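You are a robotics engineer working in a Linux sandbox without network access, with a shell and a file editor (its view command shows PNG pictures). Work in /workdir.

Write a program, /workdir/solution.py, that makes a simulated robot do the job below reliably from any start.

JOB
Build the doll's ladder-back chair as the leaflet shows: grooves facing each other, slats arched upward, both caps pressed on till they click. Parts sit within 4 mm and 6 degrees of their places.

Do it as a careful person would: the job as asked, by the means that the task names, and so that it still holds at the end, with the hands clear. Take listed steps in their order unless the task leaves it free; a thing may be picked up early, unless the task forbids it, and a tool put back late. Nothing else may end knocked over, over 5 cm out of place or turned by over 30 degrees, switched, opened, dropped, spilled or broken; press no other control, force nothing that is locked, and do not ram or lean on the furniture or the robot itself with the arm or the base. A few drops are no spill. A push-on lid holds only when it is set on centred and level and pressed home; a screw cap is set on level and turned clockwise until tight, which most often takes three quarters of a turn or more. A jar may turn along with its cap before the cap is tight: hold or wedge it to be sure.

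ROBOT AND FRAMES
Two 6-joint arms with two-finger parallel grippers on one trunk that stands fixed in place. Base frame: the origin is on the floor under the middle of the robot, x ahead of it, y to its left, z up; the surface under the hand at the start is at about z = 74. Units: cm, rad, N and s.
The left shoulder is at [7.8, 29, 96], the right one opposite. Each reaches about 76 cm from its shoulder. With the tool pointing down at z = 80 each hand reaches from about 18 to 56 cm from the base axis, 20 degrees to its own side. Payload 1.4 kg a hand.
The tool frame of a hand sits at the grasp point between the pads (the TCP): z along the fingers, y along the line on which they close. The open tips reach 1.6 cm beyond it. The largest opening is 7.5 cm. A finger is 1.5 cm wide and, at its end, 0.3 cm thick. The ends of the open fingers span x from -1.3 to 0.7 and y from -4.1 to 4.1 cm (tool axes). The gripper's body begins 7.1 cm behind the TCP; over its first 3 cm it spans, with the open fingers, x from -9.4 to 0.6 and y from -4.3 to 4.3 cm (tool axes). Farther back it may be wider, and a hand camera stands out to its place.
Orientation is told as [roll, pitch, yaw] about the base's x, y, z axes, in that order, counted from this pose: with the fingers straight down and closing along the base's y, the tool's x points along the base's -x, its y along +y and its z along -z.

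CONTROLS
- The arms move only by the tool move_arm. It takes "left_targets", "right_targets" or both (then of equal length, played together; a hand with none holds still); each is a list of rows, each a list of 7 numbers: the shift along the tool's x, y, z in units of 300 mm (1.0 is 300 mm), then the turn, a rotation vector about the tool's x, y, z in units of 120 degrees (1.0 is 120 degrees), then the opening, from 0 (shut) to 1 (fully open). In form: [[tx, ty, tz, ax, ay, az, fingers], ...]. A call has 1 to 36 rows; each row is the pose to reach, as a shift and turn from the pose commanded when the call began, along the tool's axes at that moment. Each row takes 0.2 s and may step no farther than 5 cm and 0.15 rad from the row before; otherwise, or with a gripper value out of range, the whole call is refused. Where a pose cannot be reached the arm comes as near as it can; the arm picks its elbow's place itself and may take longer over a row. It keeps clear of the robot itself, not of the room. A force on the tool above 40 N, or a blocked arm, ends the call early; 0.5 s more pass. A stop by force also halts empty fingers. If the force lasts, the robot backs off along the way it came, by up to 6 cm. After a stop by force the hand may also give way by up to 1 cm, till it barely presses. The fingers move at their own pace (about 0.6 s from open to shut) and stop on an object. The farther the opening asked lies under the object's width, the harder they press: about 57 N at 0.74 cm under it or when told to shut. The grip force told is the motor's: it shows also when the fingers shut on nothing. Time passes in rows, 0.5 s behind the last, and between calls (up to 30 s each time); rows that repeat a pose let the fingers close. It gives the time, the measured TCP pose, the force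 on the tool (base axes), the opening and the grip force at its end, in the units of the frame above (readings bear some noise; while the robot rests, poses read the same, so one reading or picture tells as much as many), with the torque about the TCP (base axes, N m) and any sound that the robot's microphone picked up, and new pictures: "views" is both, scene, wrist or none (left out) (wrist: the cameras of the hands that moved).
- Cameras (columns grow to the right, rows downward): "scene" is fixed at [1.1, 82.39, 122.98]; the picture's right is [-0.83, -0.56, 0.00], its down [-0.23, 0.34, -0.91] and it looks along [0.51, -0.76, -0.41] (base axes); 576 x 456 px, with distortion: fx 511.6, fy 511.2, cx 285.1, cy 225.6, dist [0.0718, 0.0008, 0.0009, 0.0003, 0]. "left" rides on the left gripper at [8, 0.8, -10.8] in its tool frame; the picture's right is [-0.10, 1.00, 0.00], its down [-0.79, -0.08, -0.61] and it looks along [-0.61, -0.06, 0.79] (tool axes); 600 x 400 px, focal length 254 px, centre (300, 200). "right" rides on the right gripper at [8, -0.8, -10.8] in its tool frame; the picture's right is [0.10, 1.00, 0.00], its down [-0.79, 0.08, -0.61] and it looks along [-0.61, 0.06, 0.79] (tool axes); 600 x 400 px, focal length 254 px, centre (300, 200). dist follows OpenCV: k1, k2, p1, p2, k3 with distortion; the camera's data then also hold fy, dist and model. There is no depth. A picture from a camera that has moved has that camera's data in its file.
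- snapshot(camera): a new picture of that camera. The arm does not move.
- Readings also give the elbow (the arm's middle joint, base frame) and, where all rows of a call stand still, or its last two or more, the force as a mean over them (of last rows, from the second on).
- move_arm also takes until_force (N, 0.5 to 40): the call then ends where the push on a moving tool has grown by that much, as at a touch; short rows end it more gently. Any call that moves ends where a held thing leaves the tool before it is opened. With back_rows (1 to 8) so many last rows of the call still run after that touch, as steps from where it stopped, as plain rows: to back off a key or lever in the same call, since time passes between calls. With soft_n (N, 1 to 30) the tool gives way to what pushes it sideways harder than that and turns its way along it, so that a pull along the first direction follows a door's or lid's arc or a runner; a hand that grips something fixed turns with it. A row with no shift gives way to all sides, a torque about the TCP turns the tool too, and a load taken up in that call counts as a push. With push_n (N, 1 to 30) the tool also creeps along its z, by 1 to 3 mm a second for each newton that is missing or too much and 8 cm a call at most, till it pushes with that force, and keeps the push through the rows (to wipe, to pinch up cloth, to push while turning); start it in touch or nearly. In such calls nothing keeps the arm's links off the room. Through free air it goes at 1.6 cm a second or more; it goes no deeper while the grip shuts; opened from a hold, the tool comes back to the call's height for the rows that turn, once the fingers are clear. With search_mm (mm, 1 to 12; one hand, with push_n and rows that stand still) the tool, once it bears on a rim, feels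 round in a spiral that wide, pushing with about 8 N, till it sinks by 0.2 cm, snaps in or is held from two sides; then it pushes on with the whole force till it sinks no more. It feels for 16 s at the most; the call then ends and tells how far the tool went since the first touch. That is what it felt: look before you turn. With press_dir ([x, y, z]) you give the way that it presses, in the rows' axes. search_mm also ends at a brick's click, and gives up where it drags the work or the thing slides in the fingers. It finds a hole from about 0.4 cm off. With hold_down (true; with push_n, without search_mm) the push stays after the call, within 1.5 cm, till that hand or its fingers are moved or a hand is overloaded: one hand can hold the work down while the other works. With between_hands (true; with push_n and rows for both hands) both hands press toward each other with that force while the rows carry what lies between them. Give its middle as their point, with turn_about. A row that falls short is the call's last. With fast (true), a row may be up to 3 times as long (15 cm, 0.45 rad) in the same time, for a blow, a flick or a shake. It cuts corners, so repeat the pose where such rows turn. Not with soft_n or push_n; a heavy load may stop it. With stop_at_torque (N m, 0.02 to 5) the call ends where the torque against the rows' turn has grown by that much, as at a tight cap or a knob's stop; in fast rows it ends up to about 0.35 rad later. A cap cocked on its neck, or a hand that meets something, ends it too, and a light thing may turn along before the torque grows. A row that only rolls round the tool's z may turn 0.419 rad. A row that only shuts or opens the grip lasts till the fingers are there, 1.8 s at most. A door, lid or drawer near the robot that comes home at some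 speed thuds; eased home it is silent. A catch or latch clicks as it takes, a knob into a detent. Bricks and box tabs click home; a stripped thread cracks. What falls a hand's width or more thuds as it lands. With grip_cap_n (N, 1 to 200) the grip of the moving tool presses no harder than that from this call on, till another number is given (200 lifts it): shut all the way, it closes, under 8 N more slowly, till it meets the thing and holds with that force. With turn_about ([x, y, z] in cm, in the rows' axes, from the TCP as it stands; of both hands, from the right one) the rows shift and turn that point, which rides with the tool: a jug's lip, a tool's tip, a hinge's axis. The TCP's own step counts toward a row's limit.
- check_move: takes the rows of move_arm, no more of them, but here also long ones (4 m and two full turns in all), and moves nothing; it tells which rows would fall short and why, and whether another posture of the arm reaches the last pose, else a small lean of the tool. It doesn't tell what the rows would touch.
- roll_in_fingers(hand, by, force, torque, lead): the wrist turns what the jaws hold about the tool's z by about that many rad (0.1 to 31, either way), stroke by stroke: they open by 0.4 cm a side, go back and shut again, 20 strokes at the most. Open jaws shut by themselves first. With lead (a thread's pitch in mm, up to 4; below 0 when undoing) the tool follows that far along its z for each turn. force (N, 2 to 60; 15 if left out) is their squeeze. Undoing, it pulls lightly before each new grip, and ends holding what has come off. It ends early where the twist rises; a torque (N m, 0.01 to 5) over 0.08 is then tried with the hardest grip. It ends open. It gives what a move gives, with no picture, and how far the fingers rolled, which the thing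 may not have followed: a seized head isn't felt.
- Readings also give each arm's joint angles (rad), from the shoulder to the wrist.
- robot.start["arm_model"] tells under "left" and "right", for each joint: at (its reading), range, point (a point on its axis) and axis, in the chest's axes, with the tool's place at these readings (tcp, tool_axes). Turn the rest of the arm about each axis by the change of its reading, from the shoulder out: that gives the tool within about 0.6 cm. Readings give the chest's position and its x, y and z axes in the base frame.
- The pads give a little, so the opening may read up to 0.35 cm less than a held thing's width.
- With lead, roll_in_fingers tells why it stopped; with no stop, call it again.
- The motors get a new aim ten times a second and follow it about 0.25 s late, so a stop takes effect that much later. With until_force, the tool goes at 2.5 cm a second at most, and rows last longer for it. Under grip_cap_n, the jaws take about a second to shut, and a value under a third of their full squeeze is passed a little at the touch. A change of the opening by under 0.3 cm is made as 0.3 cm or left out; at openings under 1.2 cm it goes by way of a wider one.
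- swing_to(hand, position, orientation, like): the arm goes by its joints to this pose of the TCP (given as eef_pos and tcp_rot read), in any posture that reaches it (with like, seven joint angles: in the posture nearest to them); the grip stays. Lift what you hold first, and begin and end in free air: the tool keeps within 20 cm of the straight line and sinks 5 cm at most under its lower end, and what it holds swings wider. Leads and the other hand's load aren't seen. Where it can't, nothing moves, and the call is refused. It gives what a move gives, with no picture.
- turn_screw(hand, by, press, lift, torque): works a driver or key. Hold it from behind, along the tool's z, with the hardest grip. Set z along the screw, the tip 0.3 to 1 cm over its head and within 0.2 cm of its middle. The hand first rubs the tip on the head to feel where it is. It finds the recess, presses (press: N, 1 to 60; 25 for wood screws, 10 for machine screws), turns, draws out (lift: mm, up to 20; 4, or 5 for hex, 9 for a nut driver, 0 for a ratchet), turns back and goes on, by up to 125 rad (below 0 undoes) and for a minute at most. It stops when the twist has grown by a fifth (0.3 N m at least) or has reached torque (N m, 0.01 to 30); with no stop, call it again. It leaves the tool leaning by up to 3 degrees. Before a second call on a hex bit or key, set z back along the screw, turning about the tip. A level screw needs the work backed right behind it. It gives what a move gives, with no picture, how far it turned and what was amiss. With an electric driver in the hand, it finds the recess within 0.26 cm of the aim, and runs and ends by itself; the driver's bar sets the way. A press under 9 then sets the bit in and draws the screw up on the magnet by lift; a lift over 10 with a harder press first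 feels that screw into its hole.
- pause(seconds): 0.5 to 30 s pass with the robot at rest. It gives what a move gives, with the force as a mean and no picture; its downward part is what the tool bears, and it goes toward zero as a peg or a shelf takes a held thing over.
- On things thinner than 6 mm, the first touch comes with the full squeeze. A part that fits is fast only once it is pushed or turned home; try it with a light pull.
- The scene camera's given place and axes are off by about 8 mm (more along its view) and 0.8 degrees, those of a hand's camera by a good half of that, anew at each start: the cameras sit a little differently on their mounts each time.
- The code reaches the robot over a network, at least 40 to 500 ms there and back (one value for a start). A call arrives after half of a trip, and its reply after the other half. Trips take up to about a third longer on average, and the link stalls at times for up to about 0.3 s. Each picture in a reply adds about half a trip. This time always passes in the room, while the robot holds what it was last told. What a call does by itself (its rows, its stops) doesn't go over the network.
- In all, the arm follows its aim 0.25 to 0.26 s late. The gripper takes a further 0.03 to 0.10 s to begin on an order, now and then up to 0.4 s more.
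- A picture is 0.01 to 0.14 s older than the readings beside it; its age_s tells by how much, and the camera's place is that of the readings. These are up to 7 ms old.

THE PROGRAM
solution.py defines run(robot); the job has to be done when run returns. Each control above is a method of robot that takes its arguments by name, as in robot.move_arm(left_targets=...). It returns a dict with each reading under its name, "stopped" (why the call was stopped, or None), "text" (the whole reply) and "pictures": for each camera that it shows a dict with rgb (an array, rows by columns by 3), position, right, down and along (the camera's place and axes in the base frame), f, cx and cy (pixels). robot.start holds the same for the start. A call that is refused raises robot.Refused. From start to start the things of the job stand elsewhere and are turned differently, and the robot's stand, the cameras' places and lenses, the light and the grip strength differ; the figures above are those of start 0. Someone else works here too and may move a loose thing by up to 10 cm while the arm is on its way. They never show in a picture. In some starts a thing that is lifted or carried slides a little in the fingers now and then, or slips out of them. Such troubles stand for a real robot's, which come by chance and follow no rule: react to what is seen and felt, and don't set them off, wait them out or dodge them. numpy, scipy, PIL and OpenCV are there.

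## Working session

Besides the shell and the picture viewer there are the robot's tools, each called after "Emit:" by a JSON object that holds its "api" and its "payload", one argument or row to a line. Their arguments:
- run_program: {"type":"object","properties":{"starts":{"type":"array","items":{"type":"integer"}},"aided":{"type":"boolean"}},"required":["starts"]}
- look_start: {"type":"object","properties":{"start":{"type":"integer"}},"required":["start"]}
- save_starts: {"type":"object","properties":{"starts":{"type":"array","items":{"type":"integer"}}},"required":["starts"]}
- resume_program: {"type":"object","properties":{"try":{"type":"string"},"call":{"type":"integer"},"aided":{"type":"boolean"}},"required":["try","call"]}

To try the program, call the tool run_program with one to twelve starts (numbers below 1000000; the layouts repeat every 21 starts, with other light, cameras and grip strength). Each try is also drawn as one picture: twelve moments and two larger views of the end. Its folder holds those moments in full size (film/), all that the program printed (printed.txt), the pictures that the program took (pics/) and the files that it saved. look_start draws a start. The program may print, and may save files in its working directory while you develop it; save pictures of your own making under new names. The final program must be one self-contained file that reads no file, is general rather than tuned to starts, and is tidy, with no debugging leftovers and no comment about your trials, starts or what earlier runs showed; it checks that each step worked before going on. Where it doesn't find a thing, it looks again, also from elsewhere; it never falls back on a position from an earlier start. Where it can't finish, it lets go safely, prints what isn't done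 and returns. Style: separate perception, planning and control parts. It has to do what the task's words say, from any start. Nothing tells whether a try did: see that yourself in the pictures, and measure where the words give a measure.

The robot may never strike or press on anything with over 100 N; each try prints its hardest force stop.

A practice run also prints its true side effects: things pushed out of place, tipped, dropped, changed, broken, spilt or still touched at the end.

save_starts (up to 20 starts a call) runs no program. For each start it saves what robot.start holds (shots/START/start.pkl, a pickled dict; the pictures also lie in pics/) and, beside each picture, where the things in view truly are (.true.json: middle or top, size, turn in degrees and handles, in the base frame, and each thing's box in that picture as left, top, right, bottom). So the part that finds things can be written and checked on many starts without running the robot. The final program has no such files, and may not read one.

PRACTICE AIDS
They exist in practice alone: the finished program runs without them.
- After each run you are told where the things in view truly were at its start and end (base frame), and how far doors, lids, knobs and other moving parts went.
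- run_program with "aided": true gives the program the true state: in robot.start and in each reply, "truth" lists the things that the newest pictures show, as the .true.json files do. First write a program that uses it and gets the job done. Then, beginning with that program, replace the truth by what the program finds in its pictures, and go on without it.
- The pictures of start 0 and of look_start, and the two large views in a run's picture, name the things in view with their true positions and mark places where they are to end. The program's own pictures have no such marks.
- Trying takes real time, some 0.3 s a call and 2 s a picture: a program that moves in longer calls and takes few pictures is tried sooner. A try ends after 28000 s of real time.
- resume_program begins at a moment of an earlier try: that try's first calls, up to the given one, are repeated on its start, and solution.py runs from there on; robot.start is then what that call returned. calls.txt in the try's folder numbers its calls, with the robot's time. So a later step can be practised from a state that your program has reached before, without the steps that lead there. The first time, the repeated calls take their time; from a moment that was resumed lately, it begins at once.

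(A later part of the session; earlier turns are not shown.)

```bash
cd /workdir && cat src/p2_perception.py
```

```text
# =============================================================================
# Perception
# =============================================================================

def spread(x=0.0, y=0.0, z=0.0, roll=0.0, pitch=0.0, yaw=0.0):
    """Standard deviations of a pose."""
    return np.r_[x, y, z, np.radians([roll, pitch, yaw])] + 1e-4


def loose(distance, angle):
    return spread(distance, distance, distance, angle, angle, angle)


def flat(distance, angle):
    return spread(distance, distance, yaw=angle)


def read_pose(reply, side):
    rotation = Rotation.from_euler('xyz', reply[side + '_tcp_rot']).as_matrix()
    return pose(rotation, reply[side + '_eef_pos']) @ FINGERS_DOWN


def camera_pose(picture):
    axes = np.array([picture['right'], picture['down'], picture['along']]).T
    return from_twist(to_twist(pose(axes, picture['position'])))


class Node:
    """A pose that rides on another node's, perhaps with a shape."""

    def __init__(self, kind, parent=None, T=np.eye(4), shape=None):
        self.kind, self.parent, self.T, self.shape = kind, parent, T, shape
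        self.slot = None        # its six rows in the scene's covariance
        self.known = False      # whether its pose is believed at present

    @property
    def world(self):
        return self.T if self.parent is None else self.parent.world @ self.T

    @property
    def position(self):
        return self.world[:3, 3]

    @property
    def centre(self):
        return apply(self.world, self.shape.centre)

    @property
    def vertices(self):
        return apply(self.world, self.shape.vertices)

    @property
    def lineage(self):
        return [self] + (self.parent.lineage if self.parent else [])

    @property
    def held(self):
        return any(node.kind == 'tool' for node in self.lineage)

    def seen_from(self, other):
        return inverse(other.world) @ self.world


class Hand:
    """A gripper: its pose as read, a steady and a drifting error on that, and its camera."""

    def __init__(self, start, side):
        self.read = Node('reading', None, read_pose(start, side))
        self.bias = Node('bias', self.read)
        self.tcp = Node('tool', self.bias)
        self.mount = inverse(self.read.T) @ camera_pose(start['pictures'][side])
        self.camera = Node('camera', self.tcp, self.mount)
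        self.fingers = [Node('finger', self.tcp, shape=finger_shape(m)) for m in (-1, 1)]
        self.palm = Node('palm', self.tcp, shape=palm_shape(self.mount))
        self.open_to(start[side + '_width'])

    def open_to(self, width):
        self.width = width
        for m, finger in zip((-1, 1), self.fingers):
            finger.T = shift(y=m * width / 2)


class View:
    """One picture of a hand's camera."""

    DIRECTIONS = 12

    def __init__(self, picture, camera):
        self.image = np.asarray(picture['rgb'], np.float32)
        self.camera, self.focal = camera, picture['f']
        self.middle = np.array([picture['cx'], picture['cy']]) - 0.5
        self.size = np.array(self.image.shape[1::-1])

    def project(self, points):
        """Pixels of the points, and which of them lie in the picture."""
        local = apply(inverse(self.camera.world), points)
        pixels = local[..., :2] / np.maximum(local[..., 2:], 0.1) * self.focal + self.middle
        return pixels, (local[..., 2] > 2) & ((pixels > 3) & (pixels < self.size - 4)).all(-1)

    def index(self, pixels):
        whole = np.clip(pixels + 0.5, 0, self.size - 1).astype(int)
        return whole[..., 1], whole[..., 0]

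    @cached_property
    def tints(self):
        """Maps in which the wooden parts, the boards and the pad stand out, whatever the light."""
        red, green, blue = np.log(cv2.GaussianBlur(self.image, (0, 0), 1.0) + 4).transpose(2, 0, 1)
        return {'wood': (red - green) / 0.2, 'board': (green - red) / 0.12, 'pad': (blue - green) / 0.18}

    @cached_property
    def edge_distance(self):
        """For each direction, how far each pixel is from an edge that runs that way."""
        image = cv2.GaussianBlur(np.log(self.image + 25), (0, 0), 0.8)
        slopes = [cv2.Sobel(image, -1, *order) / 8 for order in ((1, 0), (0, 1))]
        channel = (slopes[0] ** 2 + slopes[1] ** 2).argmax(2)[..., None]
        gx, gy = [np.take_along_axis(slope, channel, 2)[..., 0] for slope in slopes]
        edges = cv2.Canny((gx * 1e4).astype(np.int16), (gy * 1e4).astype(np.int16), 170, 340, L2gradient=True) > 0
        angle = np.arctan2(gy, gx)
        masks = [edges & (np.abs(np.sin(angle - k * np.pi / self.DIRECTIONS)) < 0.33) for k in range(self.DIRECTIONS)]
        return np.array([cv2.distanceTransform((~mask).astype(np.uint8), cv2.DIST_L2, 3) for mask in masks])

    def edges_across(self, pixels, normals, reach):
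        """Offsets and strengths of the edges met along each normal."""
        steps = np.arange(-reach - 1, reach + 1.01, 0.5)
        lanes = []
        for aside in (-1, 0, 1):
            starts = pixels + aside * normals[:, ::-1] * (1, -1)
            grid = (starts[:, None] + steps[:, None] * normals[:, None]).astype(np.float32)
            lanes.append(cv2.remap(self.image, grid, None, cv2.INTER_CUBIC, borderMode=cv2.BORDER_REPLICATE))
        profile = sum(lanes) / 3
        slope = np.linalg.norm(profile[:, 2:] - profile[:, :-2], axis=2)
        askew = np.linalg.norm(lanes[2] - lanes[0], axis=2)[:, 2:-2] / 2
        before, here, after = slope[:, :-2], slope[:, 1:-1], slope[:, 2:]
        offsets = steps[2:-2] + 0.25 * np.clip((after - before) / np.maximum(2 * here - before - after, 1e-6), -1, 1)
        contrast = (here / (np.linalg.norm(profile[:, 2:-2], axis=2) + 30)) ** 2
        is_edge = (here > before) & (here >= after) & (askew < 0.55 * here)
        return offsets, np.where(is_edge, contrast / (contrast + 0.08 ** 2), 0)


class Trace:
    """The visible part of a thing's outline, where it is expected in a view."""

    def __init__(self, view, thing, blockers):
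        self.view, self.thing = view, thing
        world, eye = thing.world, view.camera.position
        local, steps, edge = thing.shape.outline(apply(inverse(world), eye))
        points = apply(world, local)
        pixels, shown = view.project(points)
        along = view.project(apply(world, local + steps))[0] - pixels
        length = np.linalg.norm(along, axis=1)
        keep = np.flatnonzero(shown & (length > 0.05))
        keep = keep[~hidden(eye, points[keep], blockers)]
        self.points, self.pixels, self.edge = points[keep], pixels[keep], edge[keep]
        self.normals = along[keep, ::-1] * (-1, 1) / length[keep, None]
        self.weights = np.minimum(length[keep] / 2, 1)
        # Errors along one edge are alike, so a long edge counts for less than its length.
        self.votes = self.weights / (1 + np.bincount(self.edge, self.weights)[self.edge] / 15)
        angles = np.arctan2(self.normals[:, 1], self.normals[:, 0])
        self.directions = np.round(angles / np.pi * View.DIRECTIONS).astype(int) % View.DIRECTIONS

    def jacobian(self, toward, size):
        """How far the pixels move along `toward` for a change in each pose of the scene."""
        camera = self.view.camera.world
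        local = apply(inverse(camera), self.points)
        toward = np.broadcast_to(toward, self.pixels.shape)
        pull = np.c_[toward, -(toward * local[:, :2]).sum(1) / local[:, 2]] * self.view.focal / local[:, 2:]
        pull = pull @ camera[:3, :3].T
        J = np.zeros((len(pull), size))
        for sign, nodes in ((1, self.thing.lineage), (-1, self.view.camera.lineage)):
            for node in nodes:
                if node.slot is not None:
                    W = node.world
                    J[:, node.slot] += sign * np.c_[pull @ W[:3, :3], np.cross(self.points - W[:3, 3], pull) @ W[:3, :3]]
        return J

    def confirmed(self):
        """How much of the outline has an edge of the picture on it."""
        if not len(self.pixels):
            return 0.0
        offsets, strengths = self.view.edges_across(self.pixels, self.normals, 2)
        return nearest_edges(offsets, strengths, 0.0, 0.7)[1] @ self.weights


def hidden(eye, points, blockers):
    result = np.zeros(len(points), bool)
    rays = points - eye
    rays /= np.linalg.norm(rays, axis=1, keepdims=True)
    for node in blockers:
        near = np.linalg.norm(np.cross(rays, node.centre - eye), axis=1) < node.shape.radius + 0.3
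        near = np.flatnonzero(near & ~result)
        if len(near):
            to_local = inverse(node.world)
            grow = 0.15 if node.kind in ('finger', 'palm') else -0.02
            result[near] = node.shape.hides(apply(to_local, eye), apply(to_local, points[near]), grow)
    return result


def nearest_edges(offsets, strengths, expected, blur):
    """The offset of the edge near each expected one, and how sure it is that there is one."""
    votes = strengths * np.exp(-0.5 * ((offsets - np.reshape(expected, (-1, 1))) / blur) ** 2)
    total = votes.sum(1)
    return (votes * offsets).sum(1) / (total + 1e-9), total / (total + 0.15)


class Tracker:
    """A Kalman filter over the poses of hands, cameras and things, fed by edges in pictures."""

    DRIFT = loose(0.45, 1.0)
    FAIR_MATCH, SURE_MATCH, CLEAR_MATCH = 0.33, 0.5, 0.62
    ENOUGH_OUTLINE = 12.0

    def __init__(self, start):
        self.nodes, self.things = [], []
        self.covariance = np.zeros((0, 0))
        self.random = np.random.default_rng(0)
        self.hands = {side: Hand(start, side) for side in SIDES}
        self.views = {side: View(start['pictures'][side], self.hands[side].camera) for side in SIDES}
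        for hand in self.hands.values():
            self.add(hand.bias, loose(0.4, 2.5))
            self.add(hand.tcp, self.DRIFT)
            self.add(hand.camera, loose(0.35, 0.3))

    def add(self, node, doubt):
        node.slot = slice(6 * len(self.nodes), 6 * len(self.nodes) + 6)
        self.nodes.append(node)
        self.covariance = np.pad(self.covariance, (0, 6))
        self.loosen(node, doubt)
        return node

    def put(self, node, parent, T, doubt, frame=None):
        """Gives a node a new pose and forgets what was known of the old one."""
        node.parent, node.T, node.known = parent, T, True
        self.covariance[node.slot, :] = self.covariance[:, node.slot] = 0
        self.loosen(node, doubt, frame)

    def loosen(self, node, doubt, frame=None):
        """Allows that a node has moved, along and about the axes of `frame` (its own if none)."""
        F = np.eye(4) if frame is None else inverse(node.world) @ frame
        A = np.kron(np.eye(2), F[:3, :3])
        A[:3, 3:] = np.cross(F[:3, 3], F[:3, :3].T).T
        self.covariance[node.slot, node.slot] += A * doubt ** 2 @ A.T

    @staticmethod
    def play(thing):
        """How a held thing can shift in the fingers; where they press on two flat faces, only along these."""
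        flat_on = thing.kind in ('post', 'pad') or (thing.kind == 'slat' and abs(thing.T[1, 1]) > 0.9)
        return spread(x=0.15, z=0.15, pitch=2.5) if flat_on else spread(0.15, 0.05, 0.15, 0.7, 2.5, 0.7)

    def hold(self, thing, hand, T):
        """Notes that a hand has taken a thing."""
        self.put(thing, hand.tcp, T, loose(0.012, 0.15), hand.tcp.world)
        self.jolt(thing, 2)

    def jolt(self, thing, hard=1.0):
        """Allows that a thing has moved in the ways that its hold leaves open."""
        if thing.parent is None:
            self.loosen(thing, hard * flat(0.3, 2.5), shift(*thing.centre))
        elif thing.parent.kind == 'tool':
            self.loosen(thing, hard * self.play(thing) / 2, thing.parent.world)
        else:
            self.loosen(thing, min(hard, 1.0) * loose(0.02, 0.6))

    def save(self):
        return self.covariance.copy(), [(node.parent, node.T, node.known) for node in self.nodes]

    def restore(self, saved):
        self.covariance = saved[0].copy()
        for node, state in zip(self.nodes, saved[1]):
            node.parent, node.T, node.known = state

    def follow(self, reply, moved):
        """Takes in the readings after a hand has moved; older pictures no longer hold."""
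        self.views = {}
        for side, hand in self.hands.items():
            now = read_pose(reply, side)
            distance, angle = gap(hand.read.T, now)
            kept = np.exp(-(0.2 * (side == moved) + distance + angle / 3) / 40)
            hand.read.T, hand.tcp.T = now, from_twist(kept * to_twist(hand.tcp.T))
            self.covariance[hand.tcp.slot, :] *= kept
            self.covariance[:, hand.tcp.slot] *= kept
            self.loosen(hand.tcp, self.DRIFT * np.sqrt(1 - kept ** 2))
            hand.open_to(reply[side + '_width'])

    def see(self, side, picture):
        self.views[side] = View(picture, self.hands[side].camera)

    def blockers(self):
        grippers = [node for hand in self.hands.values() for node in hand.fingers + [hand.palm]]
        return grippers + [thing for thing in self.things if thing.known]

    def traces(self, views, things, blockers=None):
        blockers = self.blockers() if blockers is None else blockers
        traces = [Trace(view, thing, blockers) for view in views for thing in things]
        return [trace for trace in traces if len(trace.points)]

    def match(self, views, thing):
        """The share of a thing's outline that the views confirm; None if too little of it shows."""
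        traces = self.traces(views, [thing])
        length = sum(trace.weights.sum() for trace in traces)
        return sum(trace.confirmed() for trace in traces) / length if length > self.ENOUGH_OUTLINE else None

    def evidence(self, views, things):
        """Grows with the outline that the views confirm and shrinks with the outline that they don't."""
        return sum(trace.confirmed() - 0.4 * trace.weights.sum() for trace in self.traces(views, things))

    def _root(self):
        values, vectors = np.linalg.eigh(self.covariance)
        return vectors * np.sqrt(np.maximum(values, 0))

    def _nudge(self, change):
        for node in self.nodes:
            node.T = node.T @ from_twist(change[node.slot])

    def _search(self, traces, root):
        """Tries many likely changes and returns the one that lays the outlines best on edges."""
        weights = np.concatenate([trace.votes for trace in traces])
        chosen = np.sort(self.random.choice(len(weights), 260, p=weights / weights.sum()))
        moves = np.stack([np.vstack([t.jacobian(axis, len(root)) for t in traces])[chosen] @ root for axis in np.eye(2)], 1)
        squares, modes = np.linalg.eigh(np.tensordot(moves, moves, ((0, 1), (0, 1))) / len(chosen))
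        modes, sizes = modes.T[squares > 0.36], np.sqrt(squares[squares > 0.36])
        if not len(sizes):
            return np.zeros(len(root))
        moves = (moves @ modes.T).reshape(-1, len(sizes)).T
        pixels = np.vstack([trace.pixels for trace in traces])[chosen]
        directions = np.concatenate([trace.directions for trace in traces])[chosen]
        views = list(dict.fromkeys(trace.view for trace in traces))
        which = np.concatenate([np.full(len(t.points), views.index(t.view)) for t in traces])[chosen]
        maps = np.array([view.edge_distance for view in views])
        trials = self.random.normal(size=(3000, len(sizes))) * self.random.uniform(0.3, 1.3, (3000, 1))
        for blur in np.geomspace(np.clip(sizes.max() / 2, 1.5, 6), 1.2, 8 if sizes.max() > 3 else 4):
            rows, columns = views[0].index(pixels + (trials @ moves).reshape(len(trials), -1, 2))
            scores = (1 / (1 + (maps[which, directions, rows, columns] / blur) ** 2)).mean(1)
            best = trials[np.argsort(0.003 * (trials ** 2).sum(1) - scores)[:80]]
            scatter = self.random.normal(size=(12 * len(best), len(sizes))) / np.hypot(2 * sizes / blur, 2)
            trials = np.vstack([best, np.repeat(best, 12, 0) + scatter])
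        return best[0] @ modes

    def fit(self, views, things, blockers=None):
        """Updates all poses from the outlines of these things in these views."""
        traces, root = self.traces(views, things, blockers), self._root()
        if sum(trace.weights.sum() for trace in traces) < self.ENOUGH_OUTLINE:
            return
        change = self._search(traces, root)
        self._nudge(root @ change)
        information = prior = np.eye(len(root))
        for blur in (1.6, 1.0, 0.7):
            traces = self.traces(views, things, blockers)
            if not traces:
                break
            J = np.vstack([trace.jacobian(trace.normals, len(root)) for trace in traces]) @ root
            found = [t.view.edges_across(t.pixels, t.normals, np.ceil(3 * blur)) for t in traces]
            offsets, strengths = (np.vstack(part) for part in zip(*found))
            weights = np.concatenate([trace.votes for trace in traces])
            step = np.zeros(len(root))
            for _ in range(6):
                misses, sure = nearest_edges(offsets, strengths, J @ step, blur)
                weighted = J.T * (weights * sure / (1.3 * blur) ** 2)
                information = prior + weighted @ J
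                step = np.linalg.solve(information, weighted @ misses - change)
            change += step
            self._nudge(root @ step)
        self.covariance = root @ np.linalg.solve(information, root.T)

    def _attempt(self, view, group, surprise):
        """Fits a group, allowing for so much unforeseen motion. Gives the matches of those things that show."""
        self.loosen(view.camera.parent, surprise / 3 * self.DRIFT)
        for thing in {node for member in group for node in member.lineage if node.shape}:
            self.jolt(thing, surprise)
        self.fit([view], group)
        matches = {thing: self.match([view], thing) for thing in group}
        return {thing: match for thing, match in matches.items() if match is not None}

    def _confirm(self, view, group):
        """Fits those things of a group that a view bears out, and gives the matches of all that show."""
        before = self.save()
        matches, best = self._attempt(view, group, 0), self.save()
        for surprise in (3, 6):
            worst = min(matches.values(), default=1.0)
            if worst < self.SURE_MATCH:
                evidence = self.evidence([view], group)
                self.restore(before)
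                wider = self._attempt(view, group, surprise)
                if min(wider.values(), default=0.0) > max(self.SURE_MATCH, worst + 0.1) and self.evidence([view], group) > evidence:
                    DBG('surprise', surprise, [(t.kind, round(matches.get(t, 0), 2), round(m, 2)) for t, m in wider.items()])
                    matches, best = wider, self.save()
                self.restore(best)
        self.report += [thing.kind[:2] + (view is self.views.get('left') and 'L' or 'R') + '%02d' % (100 * m) for thing, m in matches.items()]  #DEV
        rest = [thing for thing in group if matches.get(thing, 1.0) >= self.FAIR_MATCH]
        if len(rest) < len(group):
            self.restore(before)
            matches.update(self._confirm(view, rest) if rest else {})
        return matches

    def track(self, things):
        """Fits the things in the current views, the clearest first. Returns those that are not where they should be."""
        groups, matches = {}, {}
        for trace in self.traces(self.views.values(), things):
            groups.setdefault((trace.view, trace.thing.lineage[-1]), {})[trace.thing] = trace.weights.sum()
        self.report = []  #DEV
        for (view, _), group in sorted(groups.items(), key=lambda item: -sum(item[1].values())):
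            for thing, match in self._confirm(view, list(group)).items():
                matches.setdefault(thing, []).append(match)
        return {thing for thing, found in matches.items()
                if max(found) < self.SURE_MATCH and min(found) + max(found) < self.FAIR_MATCH + self.SURE_MATCH}

    def calibrate(self):
        """Finds how each camera sits on its hand, from the fingers in its picture."""
        for side, view in self.views.items():
            self.fit([view], self.hands[side].fingers, blockers=[])
```

```bash
cd /workdir/dev && cat ed.py build.sh brief.sh wrap.py rec.py s8.py
```

```text
def sub(path, old, new, count=1):
    path='/workdir/src/'+path if '/' not in path else path
    s=open(path).read(); assert s.count(old)>=1, (path, old[:60]); assert count!=1 or s.count(old)==1,(path,'multi',old[:60]); open(path,'w').write(s.replace(old,new))
def block(path, start, end, new):
    path='/workdir/src/'+path if '/' not in path else path
    s=open(path).read(); assert s.count(start)==1,(path,start,s.count(start)); a=s.index(start); b=s.index(end,a+1) if end else len(s); open(path,'w').write(s[:a]+new+s[b:])
#!/bin/bash
# build.sh            -> clean;  build.sh dev [experiment] -> with recorder
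cd /workdir
if [ "$1" = dev ]; then cat src/p*.py dev/wrap.py $2 > solution.py; else cat src/p*.py | grep -v '#DEV' | grep -v '^ *DBG(' > solution.py; fi
python -m py_compile solution.py && wc -l solution.py
#!/bin/bash
# brief.sh run [from] : compact log
for r in "$@"; do echo "=== $r"; cut -c1-190 /workdir/runs/$r/dbg.txt | grep -v '   try' | grep -v -E 'approach|hover|offer|DOWN|find board|\] +stopped|press|surprise|\] grip|seat|slid|^ |^\[4\] find (cap|pad)|\] (post|slat|cap|pad) (left|right)' | sed -E 's/( [a-z]{2}[LR][0-9]{2})+ ?[a-zLR0-9]*$//; s/; the commanded.*//; s/\(the readings.*//' | cut -c1-130; done


# ---- development wrapper
import pickle, time, traceback, re, os
np.set_printoptions(precision=2, suppress=True, linewidth=200)
def tw(T):
    t=to_twist(T); t[3:]=np.degrees(t[3:]); return t
def dump_state(b):
    sc=b.scene; idx=lambda n: None if n is None else (sc.nodes.index(n) if n in sc.nodes else 'keep')
    return dict(cov=sc.covariance.astype(np.float64), nodes=[(idx(n.parent),n.T,n.known) for n in sc.nodes],
        hands={h:(x.read.T,x.width) for h,x in sc.hands.items()}, arms={h:(a.aim,a.opening,a.lead.copy()) for h,a in b.arms.items()},
        extra={k:v for k,v in vars(b).items() if isinstance(v,(int,float,np.ndarray))}, done=[sc.nodes.index(n) for n in getattr(b,'done',[])])
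def load_state(b,s):
    sc=b.scene; sc.covariance=s['cov'].copy(); sc.views={}
    for n,(p,T,k) in zip(sc.nodes,s['nodes']):
        if p!='keep': n.parent=None if p is None else sc.nodes[p]
        n.T,n.known=T,k
    for h,(T,w) in s['hands'].items(): sc.hands[h].read.T=T; sc.hands[h].open_to(w)
    for h,(aim,o,l) in s['arms'].items(): b.arms[h].aim,b.arms[h].opening,b.arms[h].lead=aim,o,l.copy()
    vars(b).update(s['extra']); b.done=[sc.nodes[i] for i in s['done']]
class Rec:
    def __init__(self,robot):
        self.robot=robot; self.start=robot.start; self.Refused=robot.Refused; self.log=[dict(name='start',r=robot.start,state=None)]; self.b=None
    def __getattr__(self,name):
        def f(**kw):
            if self.b: self.log[-1]['state']=dump_state(self.b)
            r=getattr(self.robot,name)(**kw)
            self.log.append(dict(name=name,kw=kw,r=r,state=None,stack=[x.name for x in traceback.extract_stack() if x.filename==f.__code__.co_filename][1:-1]))
            odd=[x for x in r['text'].split('\n') if not re.match(r'(time_s|left_|right_|chest|taken|stops so far|\w+ joints allow|truth)',x)]
            if odd: DBG('   ',' | '.join(odd)[:300])
            return r
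        return f
REC=None
def DBG(*a): print('[%d]'%(len(REC.log)-1 if REC else 0),*[round(x,2) if isinstance(x,float) else x for x in a],file=open('dbg.txt','a'))
_init=Builder.__init__
def _init2(self,robot):
    _init(self,robot); robot.b=self
Builder.__init__=_init2
def resumed(robot,run,call):
    log=pickle.load(open(f'/workdir/runs/{run}/log.pkl','rb')); now=robot.start
    robot.start=log[0]['r']; b=Builder(robot); load_state(b,log[call]['state']); robot.log=log[:call+1]
    for l in robot.log[1:]: l['r'].pop('pictures',0)
    return b
_run=globals().get('run')
def run(robot):
    global REC
    REC=Rec(robot); t0=time.time()
    try: (globals().get('main') or _run)(REC)
    except Exception: DBG(traceback.format_exc()); print(traceback.format_exc()[-200:])
    finally:
        if REC.b: REC.log[-1]['state']=dump_state(REC.b)
        pickle.dump(REC.log,open('log.pkl','wb')); print('calls',len(REC.log),'pics',sum(l['name']=='snapshot' for l in REC.log),'wall %.0f cpu %.0f'%(time.time()-t0,time.process_time()))
"""rec.py kind n : planning for a part dropped along its way"""
from fake import *
import lib
kind=sys.argv[1]; n0=int(sys.argv[3]) if len(sys.argv)>3 else 0
for n in range(n0,n0+int(sys.argv[2])):
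    rng=np.random.default_rng(n); b,R=setup(n%21); sc=b.scene; pl=b.planner; notes=[]
    lib.DBG=lambda *a: notes.append(a[0][:4]+':'+a[1][0]) if a[0] in('post','slat','cap','pad','shove','hand over','lay down') else 0
    sc.put(sc.frame,None,pl.site(None),spread()); order=sc.posts+sc.slats+sc.caps+[sc.pad]
    x=rng.choice([p for p in order if p.kind==kind])
    for p in order[:order.index(x)]: sc.put(p,*sc.places(p)[0],spread()); b.done.append(p)
    c=x.centre+rng.uniform(0,.9)*(sc.frame.position-x.centre)+rng.normal(0,3,3)
    for _ in range(300):
        p=patterns_for(x.kind)[0]; T=shift(*c[:2],sc.ground(c))@turn(Z,rng.uniform(0,360))@p.rests[rng.integers(len(p.rests))]; pts=apply(T,x.shape.skin)
        if pts[:,0].min()>25 and all(o.shape.distance(apply(inverse(o.world),pts)).min()>-.02 for o in sc.things if o is not x): break
        c=c+rng.normal(0,1,3)
    sc.put(x,None,T,spread()); t=time.time(); c=x.centre
    try:
        for a in b.arms.values(): b.reach(a,pl.lookout(a.side),0.)
        b.place_chair(x); getattr(b,'fit_'+kind)(x); res='ok'
    except Exception as e: res=repr(e)+' '+' '.join(y.name for y in traceback.extract_tb(e.__traceback__)[1:])
    print(n,kind,'(%.0f %.0f)'%tuple(c[:2]),'h%.0f'%heading(T[:3,2]),res,'%.0fs'%(time.time()-t),*notes,flush=True)
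import sys; sys.argv=['',sys.argv[1],'1',sys.argv[2]]
exec(open('rec.py').read())
print('  frame',sc.frame.position,'picks',len(pl.picks(x,all_grasps_for(kind))),len(pl.picks(sc.frame,grasps_for('frame'))),x.centre,'near',[(o.kind,round(o.shape.distance(apply(inverse(o.world),x.vertices)).min(),1)) for o in sc.things if o is not x and o.shape.distance(apply(inverse(o.world),x.vertices)).min()<6])
T=[h.world@t for h,t in sc.places(x)] if kind!='slat' else [sc.frame.world@GROOVES_TOP@w for w in EITHER_WAY]
print('  useful',[len(pl.useful(s,grasps_for(kind),T)) for s in SIDES])
```

```bash
cd /workdir/dev && cat toy.py; cat d1.py; cat lib.py
```

```text
"""offline smoke test: ray-cast pictures and toy physics.  toy.py start[:event,event] ...   event = drop<n> | move<n> (n-th grip)"""
from lib import *
import lib, traceback
from fake import truth_of
COL={'frame':(205,140,90),'post':(190,120,72),'slat':(190,120,72),'cap':(170,102,60),'pad':(190,190,200),'board':(200,182,145),'finger':(60,60,60),'palm':(50,50,50)}
PL={}
def render(nodes,C,rng):
    v,u=np.mgrid[:400,:600]; d=np.stack([(u-299.5)/254,(v-199.5)/254,np.ones(u.shape)],-1); dw=d@C[:3,:3].T
    t=(74-C[2,3])/np.minimum(dw[...,2],-1e-6); x=C[0,3]+t*dw[...,0]; on=(x>23)&(x<100)
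    depth=np.where(on,t,1e4); im=np.where(on[...,None],(205,162,112),(110,105,100)).astype(np.float32)
    for n in nodes:
        T=inverse(C)@n.world; I=inverse(T)
        for s in n.shape.solids:
            P=apply(T,s)
            if P[:,2].max()<1: continue
            if P[:,2].min()>.5: px=P[:,:2]/P[:,2:]*254+(300,200); a=np.maximum(px.min(0).astype(int)-1,0); b=np.minimum(px.max(0).astype(int)+2,(600,400))
            elif n.kind=='palm': continue
            else: a,b=(0,0),(600,400)
            if b[0]<=a[0] or b[1]<=a[1]: continue
            if id(s) not in PL: PL[id(s)]=(s,np.unique(ConvexHull(s).equations.round(5),axis=0))
            pl=PL[id(s)][1]; w=np.s_[a[1]:b[1],a[0]:b[0]]; rate=d[w]@(pl[:,:3]@I[:3,:3]).T+1e-12; hit=-(pl[:,:3]@I[:3,3]+pl[:,3])/rate
            e=np.where(rate<0,hit,-np.inf); k=e.argmax(-1); e=e.max(-1); m=(e<np.where(rate>0,hit,np.inf).min(-1))&(e>.5)&(e<depth[w])
            sh=.62+.38*(pl[:,:3]@n.world[:3,:3].T@unit((-.45,.3,.85))); depth[w][m]=e[m]; im[w][m]=sh[k[m]][:,None]*COL[n.kind]
    edge=np.abs(cv2.Laplacian(np.minimum(depth,120).astype(np.float32),-1))>.3; im[edge]*=.93
    return (cv2.GaussianBlur(im,(0,0),.7)+rng.normal(0,1.5,im.shape)).clip(0,255).astype(np.uint8)
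class Toy:
    Refused=ValueError
    def __init__(s,n,events):
        s.start=st=pickle.load(open(f'../shots/{n%21}/start.pkl','rb')); s.w=w=Scene(st); th=truth_of(n%21); s.rng=np.random.default_rng(n); s.events=events; s.grips=s.calls=s.pics=0; s.since=0; s.snapped=[]; s.stuck=None
        get=lambda k: sorted([t for t in th if k in t['name']],key=lambda t:-t['centre'][1])
        for k,things in (('frame',[w.frame]),('pad',[w.pad]),('cap',w.caps),('board',w.boards)):
            for x,t in zip(things,get(k)): w.put(x,None,shift(*t['centre'][:2],t['foot_top_z'][0])@turn(Z,t['yaw']),spread())
        for x in w.posts+w.slats: x.known=True
        for x in w.caps:
            if not x.known or x.position[1]>46: w.put(x,None,shift(29.2,46.8,74)@turn(Z,s.rng.uniform(0,360))@patterns_for('cap')[0].rests[1],spread())
        s.aim={h:w.hands[h].read.T for h in SIDES}; s.r=dict(st); s.r['stopped']=None; st['stopped']=None
        for h in SIDES: w.hands[h].bias.T=from_twist(s.rng.normal(size=6)*loose(.2,1.5))
        st['pictures']={h:s.picture(h) for h in SIDES}
    def picture(s,h):
        H=s.w.hands[h]; C=H.read.T@H.mount
        return dict(rgb=render(s.w.blockers(),H.camera.world,s.rng),position=C[:3,3],right=C[:3,0],down=C[:3,1],along=C[:3,2],f=254,cx=300,cy=200)
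    def snapshot(s,camera): s.pics+=1; return dict(pictures={camera:s.picture(camera)},text='taken',stopped=None)
    def place(s,x):
        w=s.w
        if x.kind=='frame' or (x.kind!='post' and len(w.fitted(w.posts))<2): return
        for host,T in sorted(w.places(x),key=lambda p:gap(p[0].world@p[1],x.world)[1]):
            D=inverse(host.world@T)@x.world
            if np.hypot(*D[:2,3])<(1 if D[2,3]>0 else 6) and -6<D[2,3]<{'post':1.7,'slat':11,'cap':.9,'pad':1.4}[x.kind] and gap(D,np.eye(4))[1]<25: return host,T,D
    def fall(s,x,scatter):
        w=s.w; c=x.centre+s.rng.normal(0,scatter,3); low=x.vertices[:,2].min()-w.ground(x.centre)
        if x.kind=='frame': T=on_table(x.world)
        elif low<.6 and not scatter and x.kind=='cap': T=raised(x.world,-low)
        else:
            for _ in range(200):
                p=patterns_for(x.kind)[0]; T=shift(*c[:2],w.ground(c))@turn(Z,s.rng.uniform(0,360))@p.rests[s.rng.integers(len(p.rests))]; pts=apply(T,x.shape.skin)
                if pts[:,0].min()>25 and all(o.shape.distance(apply(inverse(o.world),pts)).min()>-.1 for o in w.things if o is not x): break
                c=c+s.rng.normal(0,1,3)
        w.put(x,None,T,spread())
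    def move_arm(s,**kw):
        w=s.w; h=[h for h in SIDES if h+'_targets' in kw][0]; H=w.hands[h]; rows=np.array(kw[h+'_targets']); assert len(rows)<=36; T0=last=s.aim[h]; s.calls+=1; s.since+=1; text=''; stopped=None
        for row in rows:
            T=T0@from_twist(row[:6]*np.repeat([30,np.radians(120)],3)); d,a=gap(last,T); assert d<5 and a<8.59 and 0<=row[6]<=1,(d,a,row); last=s.aim[h]=H.read.T=T
            load=next((x for x in w.things if x.parent is H.tcp),None); want=row[6]*7.5
            if load:
                p=s.place(load)
                if p and p[2][2,3]<0:
                    H.read.T=p[0].world@p[1]@inverse(load.seen_from(H.read))
                    if load.kind=='cap' and p[2][2,3]<-1.8 and load not in s.snapped: s.snapped.append(load); text='heard: snap'
                if want>H.width+.2:
                    w.put(load,p[0],raised(p[1],3*(f'stick{s.grips}' in s.events)),spread()) if p else s.fall(load,0); H.open_to(want)
                    if f'stick{s.grips}' in s.events: s.stuck=(load,p[1])
                elif f'drop{s.grips}' in s.events and s.since>=2:
                    s.fall(load,3); H.open_to(0); stopped='the held thing left the tool'; DBG('  toy dropped',load.kind,load.centre); break
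            else:
                if want<H.width and want==0 and d==0:
                    g=corners(np.arange(-1,.61,.2),np.arange(-H.width/2,H.width/2,.02),np.arange(.2,1.6,.1))
                    for x in w.things[:9]:
                        y=g[x.shape.distance(apply(inverse(x.seen_from(H.tcp)),g))<0,1] if np.linalg.norm(x.centre-H.tcp.position)<12 else []
                        if len(y):
                            w.put(x,H.tcp,shift(y=-(y.max()+y.min())/2)@x.seen_from(H.tcp),spread()); want=y.max()-y.min()-.05; s.grips+=1; s.since=0; break
                H.open_to(want)
                if s.stuck and np.linalg.norm(apply(H.tcp.world,1.6*Z)-apply(s.stuck[0].world,3.3*Z))<.8: s.stuck[0].T=s.stuck[1]; s.stuck=None
        if f'move{s.grips}' in s.events and s.since==4: w.frame.T=shift(*s.rng.uniform((3,-4),(7,4)))@w.frame.T@turn(Z,s.rng.uniform(-30,30)); DBG('  toy moved frame')
        s.r=dict(s.r,text=text,stopped=stopped); T=H.read.T; s.r[h+'_eef_pos']=T[:3,3]; s.r[h+'_tcp_rot']=Rotation.from_matrix((T@FINGERS_DOWN)[:3,:3]).as_euler('xyz'); s.r[h+'_width']=H.width
        return s.r
if __name__=='__main__':
    for a in sys.argv[1:]:
        n,_,ev=a.partition(':'); R=Toy(int(n),ev.split(',')); f=open(f'../tmp/toy_{n}.txt','w'); t=time.time()
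        DBG=lib.DBG=lambda *a: print('[%d]'%R.calls,*[round(x,2) if isinstance(x,float) else x for x in a],file=f,flush=True)
        try: run(R)
        except Exception: print(traceback.format_exc()[-900:])
        print(a,'cpu %.0f calls %d pics %d'%(time.time()-t,R.calls,R.pics),'in chair:',len(R.w.family(R.w.frame))-1,'snapped',len(R.snapped),flush=True)
from lib import *
import lib
from fake import truth_of
NAME={'frame':'doll chair frame','post':'grooved post','slat':'arched slat','pad':'seat pad','cap':'post cap','board':'parts board'}
def err(t,truth):
    c=[x for x in truth if x['name']==NAME[t.kind]]
    if not c: return 'no truth'
    x=min(c,key=lambda x:np.linalg.norm(t.centre[:2]-x['centre'][:2]))
    dy=wrap(heading(t.world[:3,0])-x['yaw'])
    if t.kind=='pad': dy=wrap(2*dy)/2
    if t.kind=='cap': dy=tilt(t.world)-x['tilt']
    d=np.linalg.norm(t.centre[:2]-x['centre'][:2])
    return '%.1f/%d'%(d,dy)+('!!!' if d>2.5 or abs(dy)>7 else '')
if __name__=='__main__':
  v='-v' in sys.argv; tries=[]
  lib.DBG=(lambda *a: (tries.append(a),v and print(*a)))
  for a in [a for a in sys.argv[1:] if a!='-v']:
    if '_' in a:
        log=load(a); s=int(a.split('start')[1])%21; sc=Scene(log[0]['r']); sc.calibrate()
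        for l in log[1:]:
            if l['name']=='move_arm': sc.follow(l['r'],[h for h in SIDES if h+'_targets' in l['kw']][0])
            else:
                for h,p in l['r']['pictures'].items(): sc.see(h,p)
            if len(sc.views)==2: break
    else: s=int(a); sc=Scene(pickle.load(open(f'../shots/{s}/start.pkl','rb'))); sc.calibrate()
    t0=time.time(); out=[]
    for t in sc.boards+[sc.frame,sc.pad]+sc.caps:
        tries.clear(); ok=sc.find(t)
        out.append('%s %s (%s)'%(t.kind[0],err(t,truth_of(s)) if ok else 'MISS',' '.join('%d'%(100*x[3]) for x in tries)))
    print(a,'%.0fs'%(time.time()-t0),' '.join(out),flush=True)
import pickle, glob, json, time, sys, os
for f in sorted(glob.glob('/workdir/src/p*.py')): exec(compile(open(f).read(),f,'exec'))
np.set_printoptions(precision=2,suppress=True,linewidth=200)
def overlay(sc,view,things=None,s=2,crop=None,blockers=None,label=''):
    im=cv2.resize(view.image[...,::-1].clip(0,255).astype(np.uint8),None,fx=s,fy=s,interpolation=cv2.INTER_CUBIC)
    for t in sc.traces([view],[t for t in sc.things if t.known] if things is None else things,blockers):
        for u in (t.pixels+.5)*s-.5: im[int(round(u[1])),int(round(u[0]))]=(0,255,0)
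    if crop is not None:
        u=(view.project(np.asarray(crop[0],float))[0]*s); r=int(crop[1]*s)
        im=cv2.getRectSubPix(im,(2*r+1,2*r+1),(float(int(np.clip(u[0],r,im.shape[1]-r-1))),float(int(np.clip(u[1],r,im.shape[0]-r-1)))))
    im=np.ascontiguousarray(im[::-1,::-1])
    if label: cv2.putText(im,label,(3,14),0,.5,(255,255,0),1)
    return im
def sheet(path,ims,cols):
    ims=list(ims); h=max(i.shape[0] for i in ims); w=max(i.shape[1] for i in ims)
    ims=[cv2.copyMakeBorder(i,0,h-i.shape[0],0,w-i.shape[1],0) for i in ims]
    while len(ims)%cols: ims.append(ims[0]*0)
    cv2.imwrite(path,np.vstack([np.hstack(ims[i:i+cols]) for i in range(0,len(ims),cols)]))
def tw(T):
    t=to_twist(T); t[3:]=np.degrees(t[3:]); return t
_src=open('/workdir/dev/wrap.py').read()
exec(_src[_src.index('def dump_state'):_src.index('class Rec')])
def DBG(*a): print(*[round(x,2) if isinstance(x,float) else x for x in a])
class Dummy:
    def __init__(s,start): s.start=start
def load(run): return pickle.load(open(glob.glob(f'/workdir/runs/{run}/log.pkl')[0],'rb'))
def at(log,i,views=True,state=None):
    """the builder as it was after call i, with the pictures that were current then"""
    b=Builder(Dummy(log[0]['r'])); load_state(b,log[i if state is None else state]['state'])
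    while views and log[i]['name']=='snapshot':
        for h,p in log[i]['r']['pictures'].items():
            if h not in b.scene.views: b.scene.see(h,p)
        i-=1
    return b
```

```bash
cd /workdir/dev && export OMP_NUM_THREADS=1 OPENBLAS_NUM_THREADS=1; (timeout 560 python toy.py 0 > ../tmp/o0.txt 2>&1 &) ; timeout 560 python toy.py 1:drop2 > ../tmp/o1.txt 2>&1; sleep 5; cat ../tmp/o0.txt ../tmp/o1.txt; tail -n 3 ../tmp/toy_0.txt ../tmp/toy_1.txt | cut -c1-200
```

```text
Setback: the post has slipped out.
Setback: the fingers did not close on the slat.
Setback: no hand can take the slat as it lies.
Setback: no hand can take the slat as it lies.
Setback: no hand can take the slat as it lies.
Setback: no hand can take the slat as it lies.
Setback: no hand can take the slat as it lies.
Setback: no hand can take the slat as it lies.
Setback: no hand can take the slat as it lies.
Not done: slat, slat, slat, cap, cap, pad.
1:drop2 cpu 123 calls 89 pics 62 in chair: 2 snapped 0
==> ../tmp/toy_0.txt <==
[87] slid 5.86 [ 0.    0.08 -5.89] 0.34 [-0.6 -0.3 -0.6]
[89] view right 28.35 far 23 off -0 seat 1.0
[90] surprise 3 [('frame', np.float64(0.74), np.float64(0.75)), ('post', np.float64(0.71), np.float64(0.74)), ('post', np.float64(0.69), np.float64(0.7)), ('slat', np.float64(0.33), np.float64(0.57))]

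==> ../tmp/toy_1.txt <==
[85] TROUBLE no hand can take the slat as it lies
[87] TROUBLE no hand can take the slat as it lies
[89] TROUBLE no hand can take the slat as it lies
```

```bash
cd /workdir/dev && sed -n '/^\[6[0-9]\]/,$p' ../tmp/toy_1.txt | cut -c1-220 | head -50; cat ../tmp/o0.txt; tail -n 12 ../tmp/toy_0.txt | cut -c1-200
```

```text
[60] view right 33.2 far 26 off 10 seat 1.0
[62] offer [0.22 0.21 2.3 ] [  5.72   0.01   8.43 171.97   0.04 -53.07] frR74 poR82 slR74 slR74 slR72 boR64 poL69 frL68 poL80 poR80 boL68 paL65 caR74 caL78
[63] offer [0. 0. 1.] frR74 poR82 frL72 poL79 poL70 poR81
[64] hover [ 0.   -0.01  0.45] [-0.02  0.    0.07] poL71
[65] DOWN [ 0.   -0.   -0.49] [-0.3  0.8  0.9] frR74
[66] seat [-0.01  0.09 -1.83] [-0.3  0.8  0.9]
[68] sits post 0.01 0.04 False frR75 poR82 poR83 slR74 slR75 slR71 boR64 frL75 poL77 poL68 boL69 paL61 caR75 caL79
[68] slat left [ -0.28   0.     3.49   0.   151.     0.  ] 6.0
[70] approach slat [-1.64  0.7  -2.43  0.43  0.14 -0.42] slL80 slL80 slL81 boL64 frL73 poL80 poL75 caL79
[71] approach slat [ 0.02  0.01 -0.01  0.01 -0.01 -0.05] slL81 slL79 slL83 boL66 frL73 poL73 caL82
[73] grip 0.15 [-0.3  0.8  0.9]
[74] TROUBLE the fingers did not close on the slat
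[77]    try slat 0.79 0.69 [58.69 38.17 74.8 ] 86.24
[77] find slat True [58.69 38.17 74.8 ] -56.46 86.24
[77] TROUBLE no hand can take the slat as it lies
[79] TROUBLE no hand can take the slat as it lies
[81] TROUBLE no hand can take the slat as it lies
[83] TROUBLE no hand can take the slat as it lies
[85] TROUBLE no hand can take the slat as it lies
[87] TROUBLE no hand can take the slat as it lies
[89] TROUBLE no hand can take the slat as it lies
[78] gauge [0.75 0.72 0.6 ]
[79] view right 32.6 far 23 off -2 seat 1.0
[81] offer [-0.04 -0.06  2.41] [   1.46    0.      3.16 -174.24    0.12   45.02] frR72 poR83 poR75 slR77 frL79 poL75 poL68 slL49 boL69 boR68 paR64 slL73 slR81 paL55 caR75 caL72
[82] offer [0.02 0.   1.  ] frR72 poR83 poR76 slR76 frL78 poL75 poL69 slL55 slL73 slR79
[83] hover [-0.   -0.01  0.45] [-0.05  0.05 -0.01] slL51
[84] DOWN [-0.   -0.   -0.49] [-0.6 -0.3 -0.6] slL41
[85] DOWN [-0.    0.02 -0.69] [-0.6 -0.3 -0.6] slL44
[87] slid 5.86 [ 0.    0.08 -5.89] 0.34 [-0.6 -0.3 -0.6]
[89] view right 28.35 far 23 off -0 seat 1.0
[90] surprise 3 [('frame', np.float64(0.74), np.float64(0.75)), ('post', np.float64(0.71), np.float64(0.74)), ('post', np.float64(0.69), np.float64(0.7)), ('slat', np.float64(0.33), np.float64(0.57))]
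[90] sits slat 0.12 0.34 0.37 frR73 poR76 poR54 slR68 frL74 poL74 poL69 slL56 boR67 boL68 paR62 paL52 caR82 caL79
[90] slat left [   0.28   -0.      3.49 -174.27    0.     45.07] 0.0
```

```bash
cd /workdir/dev && cat fake.py | cut -c1-260; cat ../tmp/o0.txt; tail -n 5 ../tmp/toy_0.txt | cut -c1-200
```

```text
from lib import *
import lib, traceback
def truth_of(s):
    th=[]
    for f in glob.glob(f'/workdir/shots/{s}/pics/*.true.json'):
        for t in json.load(open(f))['things']:
            if not any(u['name']==t['name'] and np.linalg.norm(np.subtract(u['centre'],t['centre']))<.5 for u in th): th.append(t)
    return th
class Fake:
    def __init__(s,start): s.start=start; s.r=dict(start); s.r['stopped']=None; s.r['text']='heard: snap'; s.rows=0; s.calls=0
    def move_arm(s,**kw):
        h=[h for h in SIDES if h+'_targets' in kw][0]; rows=np.array(kw[h+'_targets']); assert len(rows)<=36
        T0=last=read_pose(s.r,h); s.rows+=len(rows); s.calls+=1
        for row in rows:
            T=T0@from_twist(row[:6]*np.repeat([30,np.radians(120)],3)); d,a=gap(last,T); assert d<5 and a<8.59,(d,a); last=T; assert 0<=row[6]<=1
        s.r=dict(s.r); s.r[h+'_eef_pos']=T[:3,3]; s.r[h+'_tcp_rot']=Rotation.from_matrix((T@FINGERS_DOWN)[:3,:3]).as_euler('xyz'); s.r[h+'_width']=max(row[6]*7.5,s.hold.get(h,0))
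        if row[6]>0: s.hold.pop(h,0)
        return s.r
    hold={}
def setup(s):
    st=pickle.load(open(f'../shots/{s}/start.pkl','rb')); R=Fake(st); R.hold={}; b=Builder(R); sc=b.scene; th=truth_of(s)
    P=lambda t: shift(*t['centre'][:2],t['foot_top_z'][0])@turn(Z,t['yaw'])
    get=lambda n: sorted([t for t in th if n in t['name']],key=lambda t:-t['centre'][1])
    for n,things in (('frame',[sc.frame]),('pad',[sc.pad]),('cap',sc.caps),('board',sc.boards)):
        for x,t in zip(things,get(n)): sc.put(x,None,P(t),spread())
    for p in sc.posts+sc.slats: p.known=True
    for x in sc.things:
        if not x.known: print('  no truth for',x.kind); sc.put(x,None,shift(29,47,74),spread())
    b.gauge=lambda a:0; b.look=lambda *a,**k: set(); sc.calibrate=lambda:0; sc.report=['aaa99']; sc.choose=lambda t,o:(sc.put(t,*o[0]) or 1,0)
    for a in b.arms.values():
        def grip(w,a=a,g=a.grip): R.hold[a.side]=w-.08; return g(w)
        a.grip=grip
    return b,R
if __name__=='__main__':
    v='-v' in sys.argv; lib.SKEW=float(os.environ.get('SKEW',20))
    for s in [int(a) for a in sys.argv[1:] if a!='-v']:
        b,R=setup(s); notes=[]
        lib.DBG=(lambda *a: print(*a)) if v else (lambda *a: notes.append(a[0][:4]+':'+a[1][0]) if a[0] in('post','slat','cap','pad','shove') else notes.append('%.1f'%a[1]) if a[0]=='slid' else notes.append('<%s>'%a[3].replace('far ','').replace('off ','').rep
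        lib.Builder=lambda r: b; t=time.time()
        try: run(R); res='ok'
        except Exception as e: res=repr(e)+' '+' '.join(x.name for x in traceback.extract_tb(e.__traceback__)[2:])
        lib.Builder=Builder
        print(s,res,'cpu %.0f rows %d calls %d'%(time.time()-t,R.rows,R.calls),*notes,flush=True)
[104] hover [ 0.   -0.01  0.46] [-0.09 -0.01 -0.02] slL65
[105] DOWN [ 0.    0.   -0.49] [-0.6 -0.3 -0.6] slL60
[106] DOWN [ 0.    0.01 -0.7 ] [-0.6 -0.3 -0.6] slL64
[108] slid 3.8 [-0.05 -0.03 -3.79] 0.4 [-0.6 -0.3 -0.6]
[110] view right 28.33 far 23 off 0 seat 1.0
```

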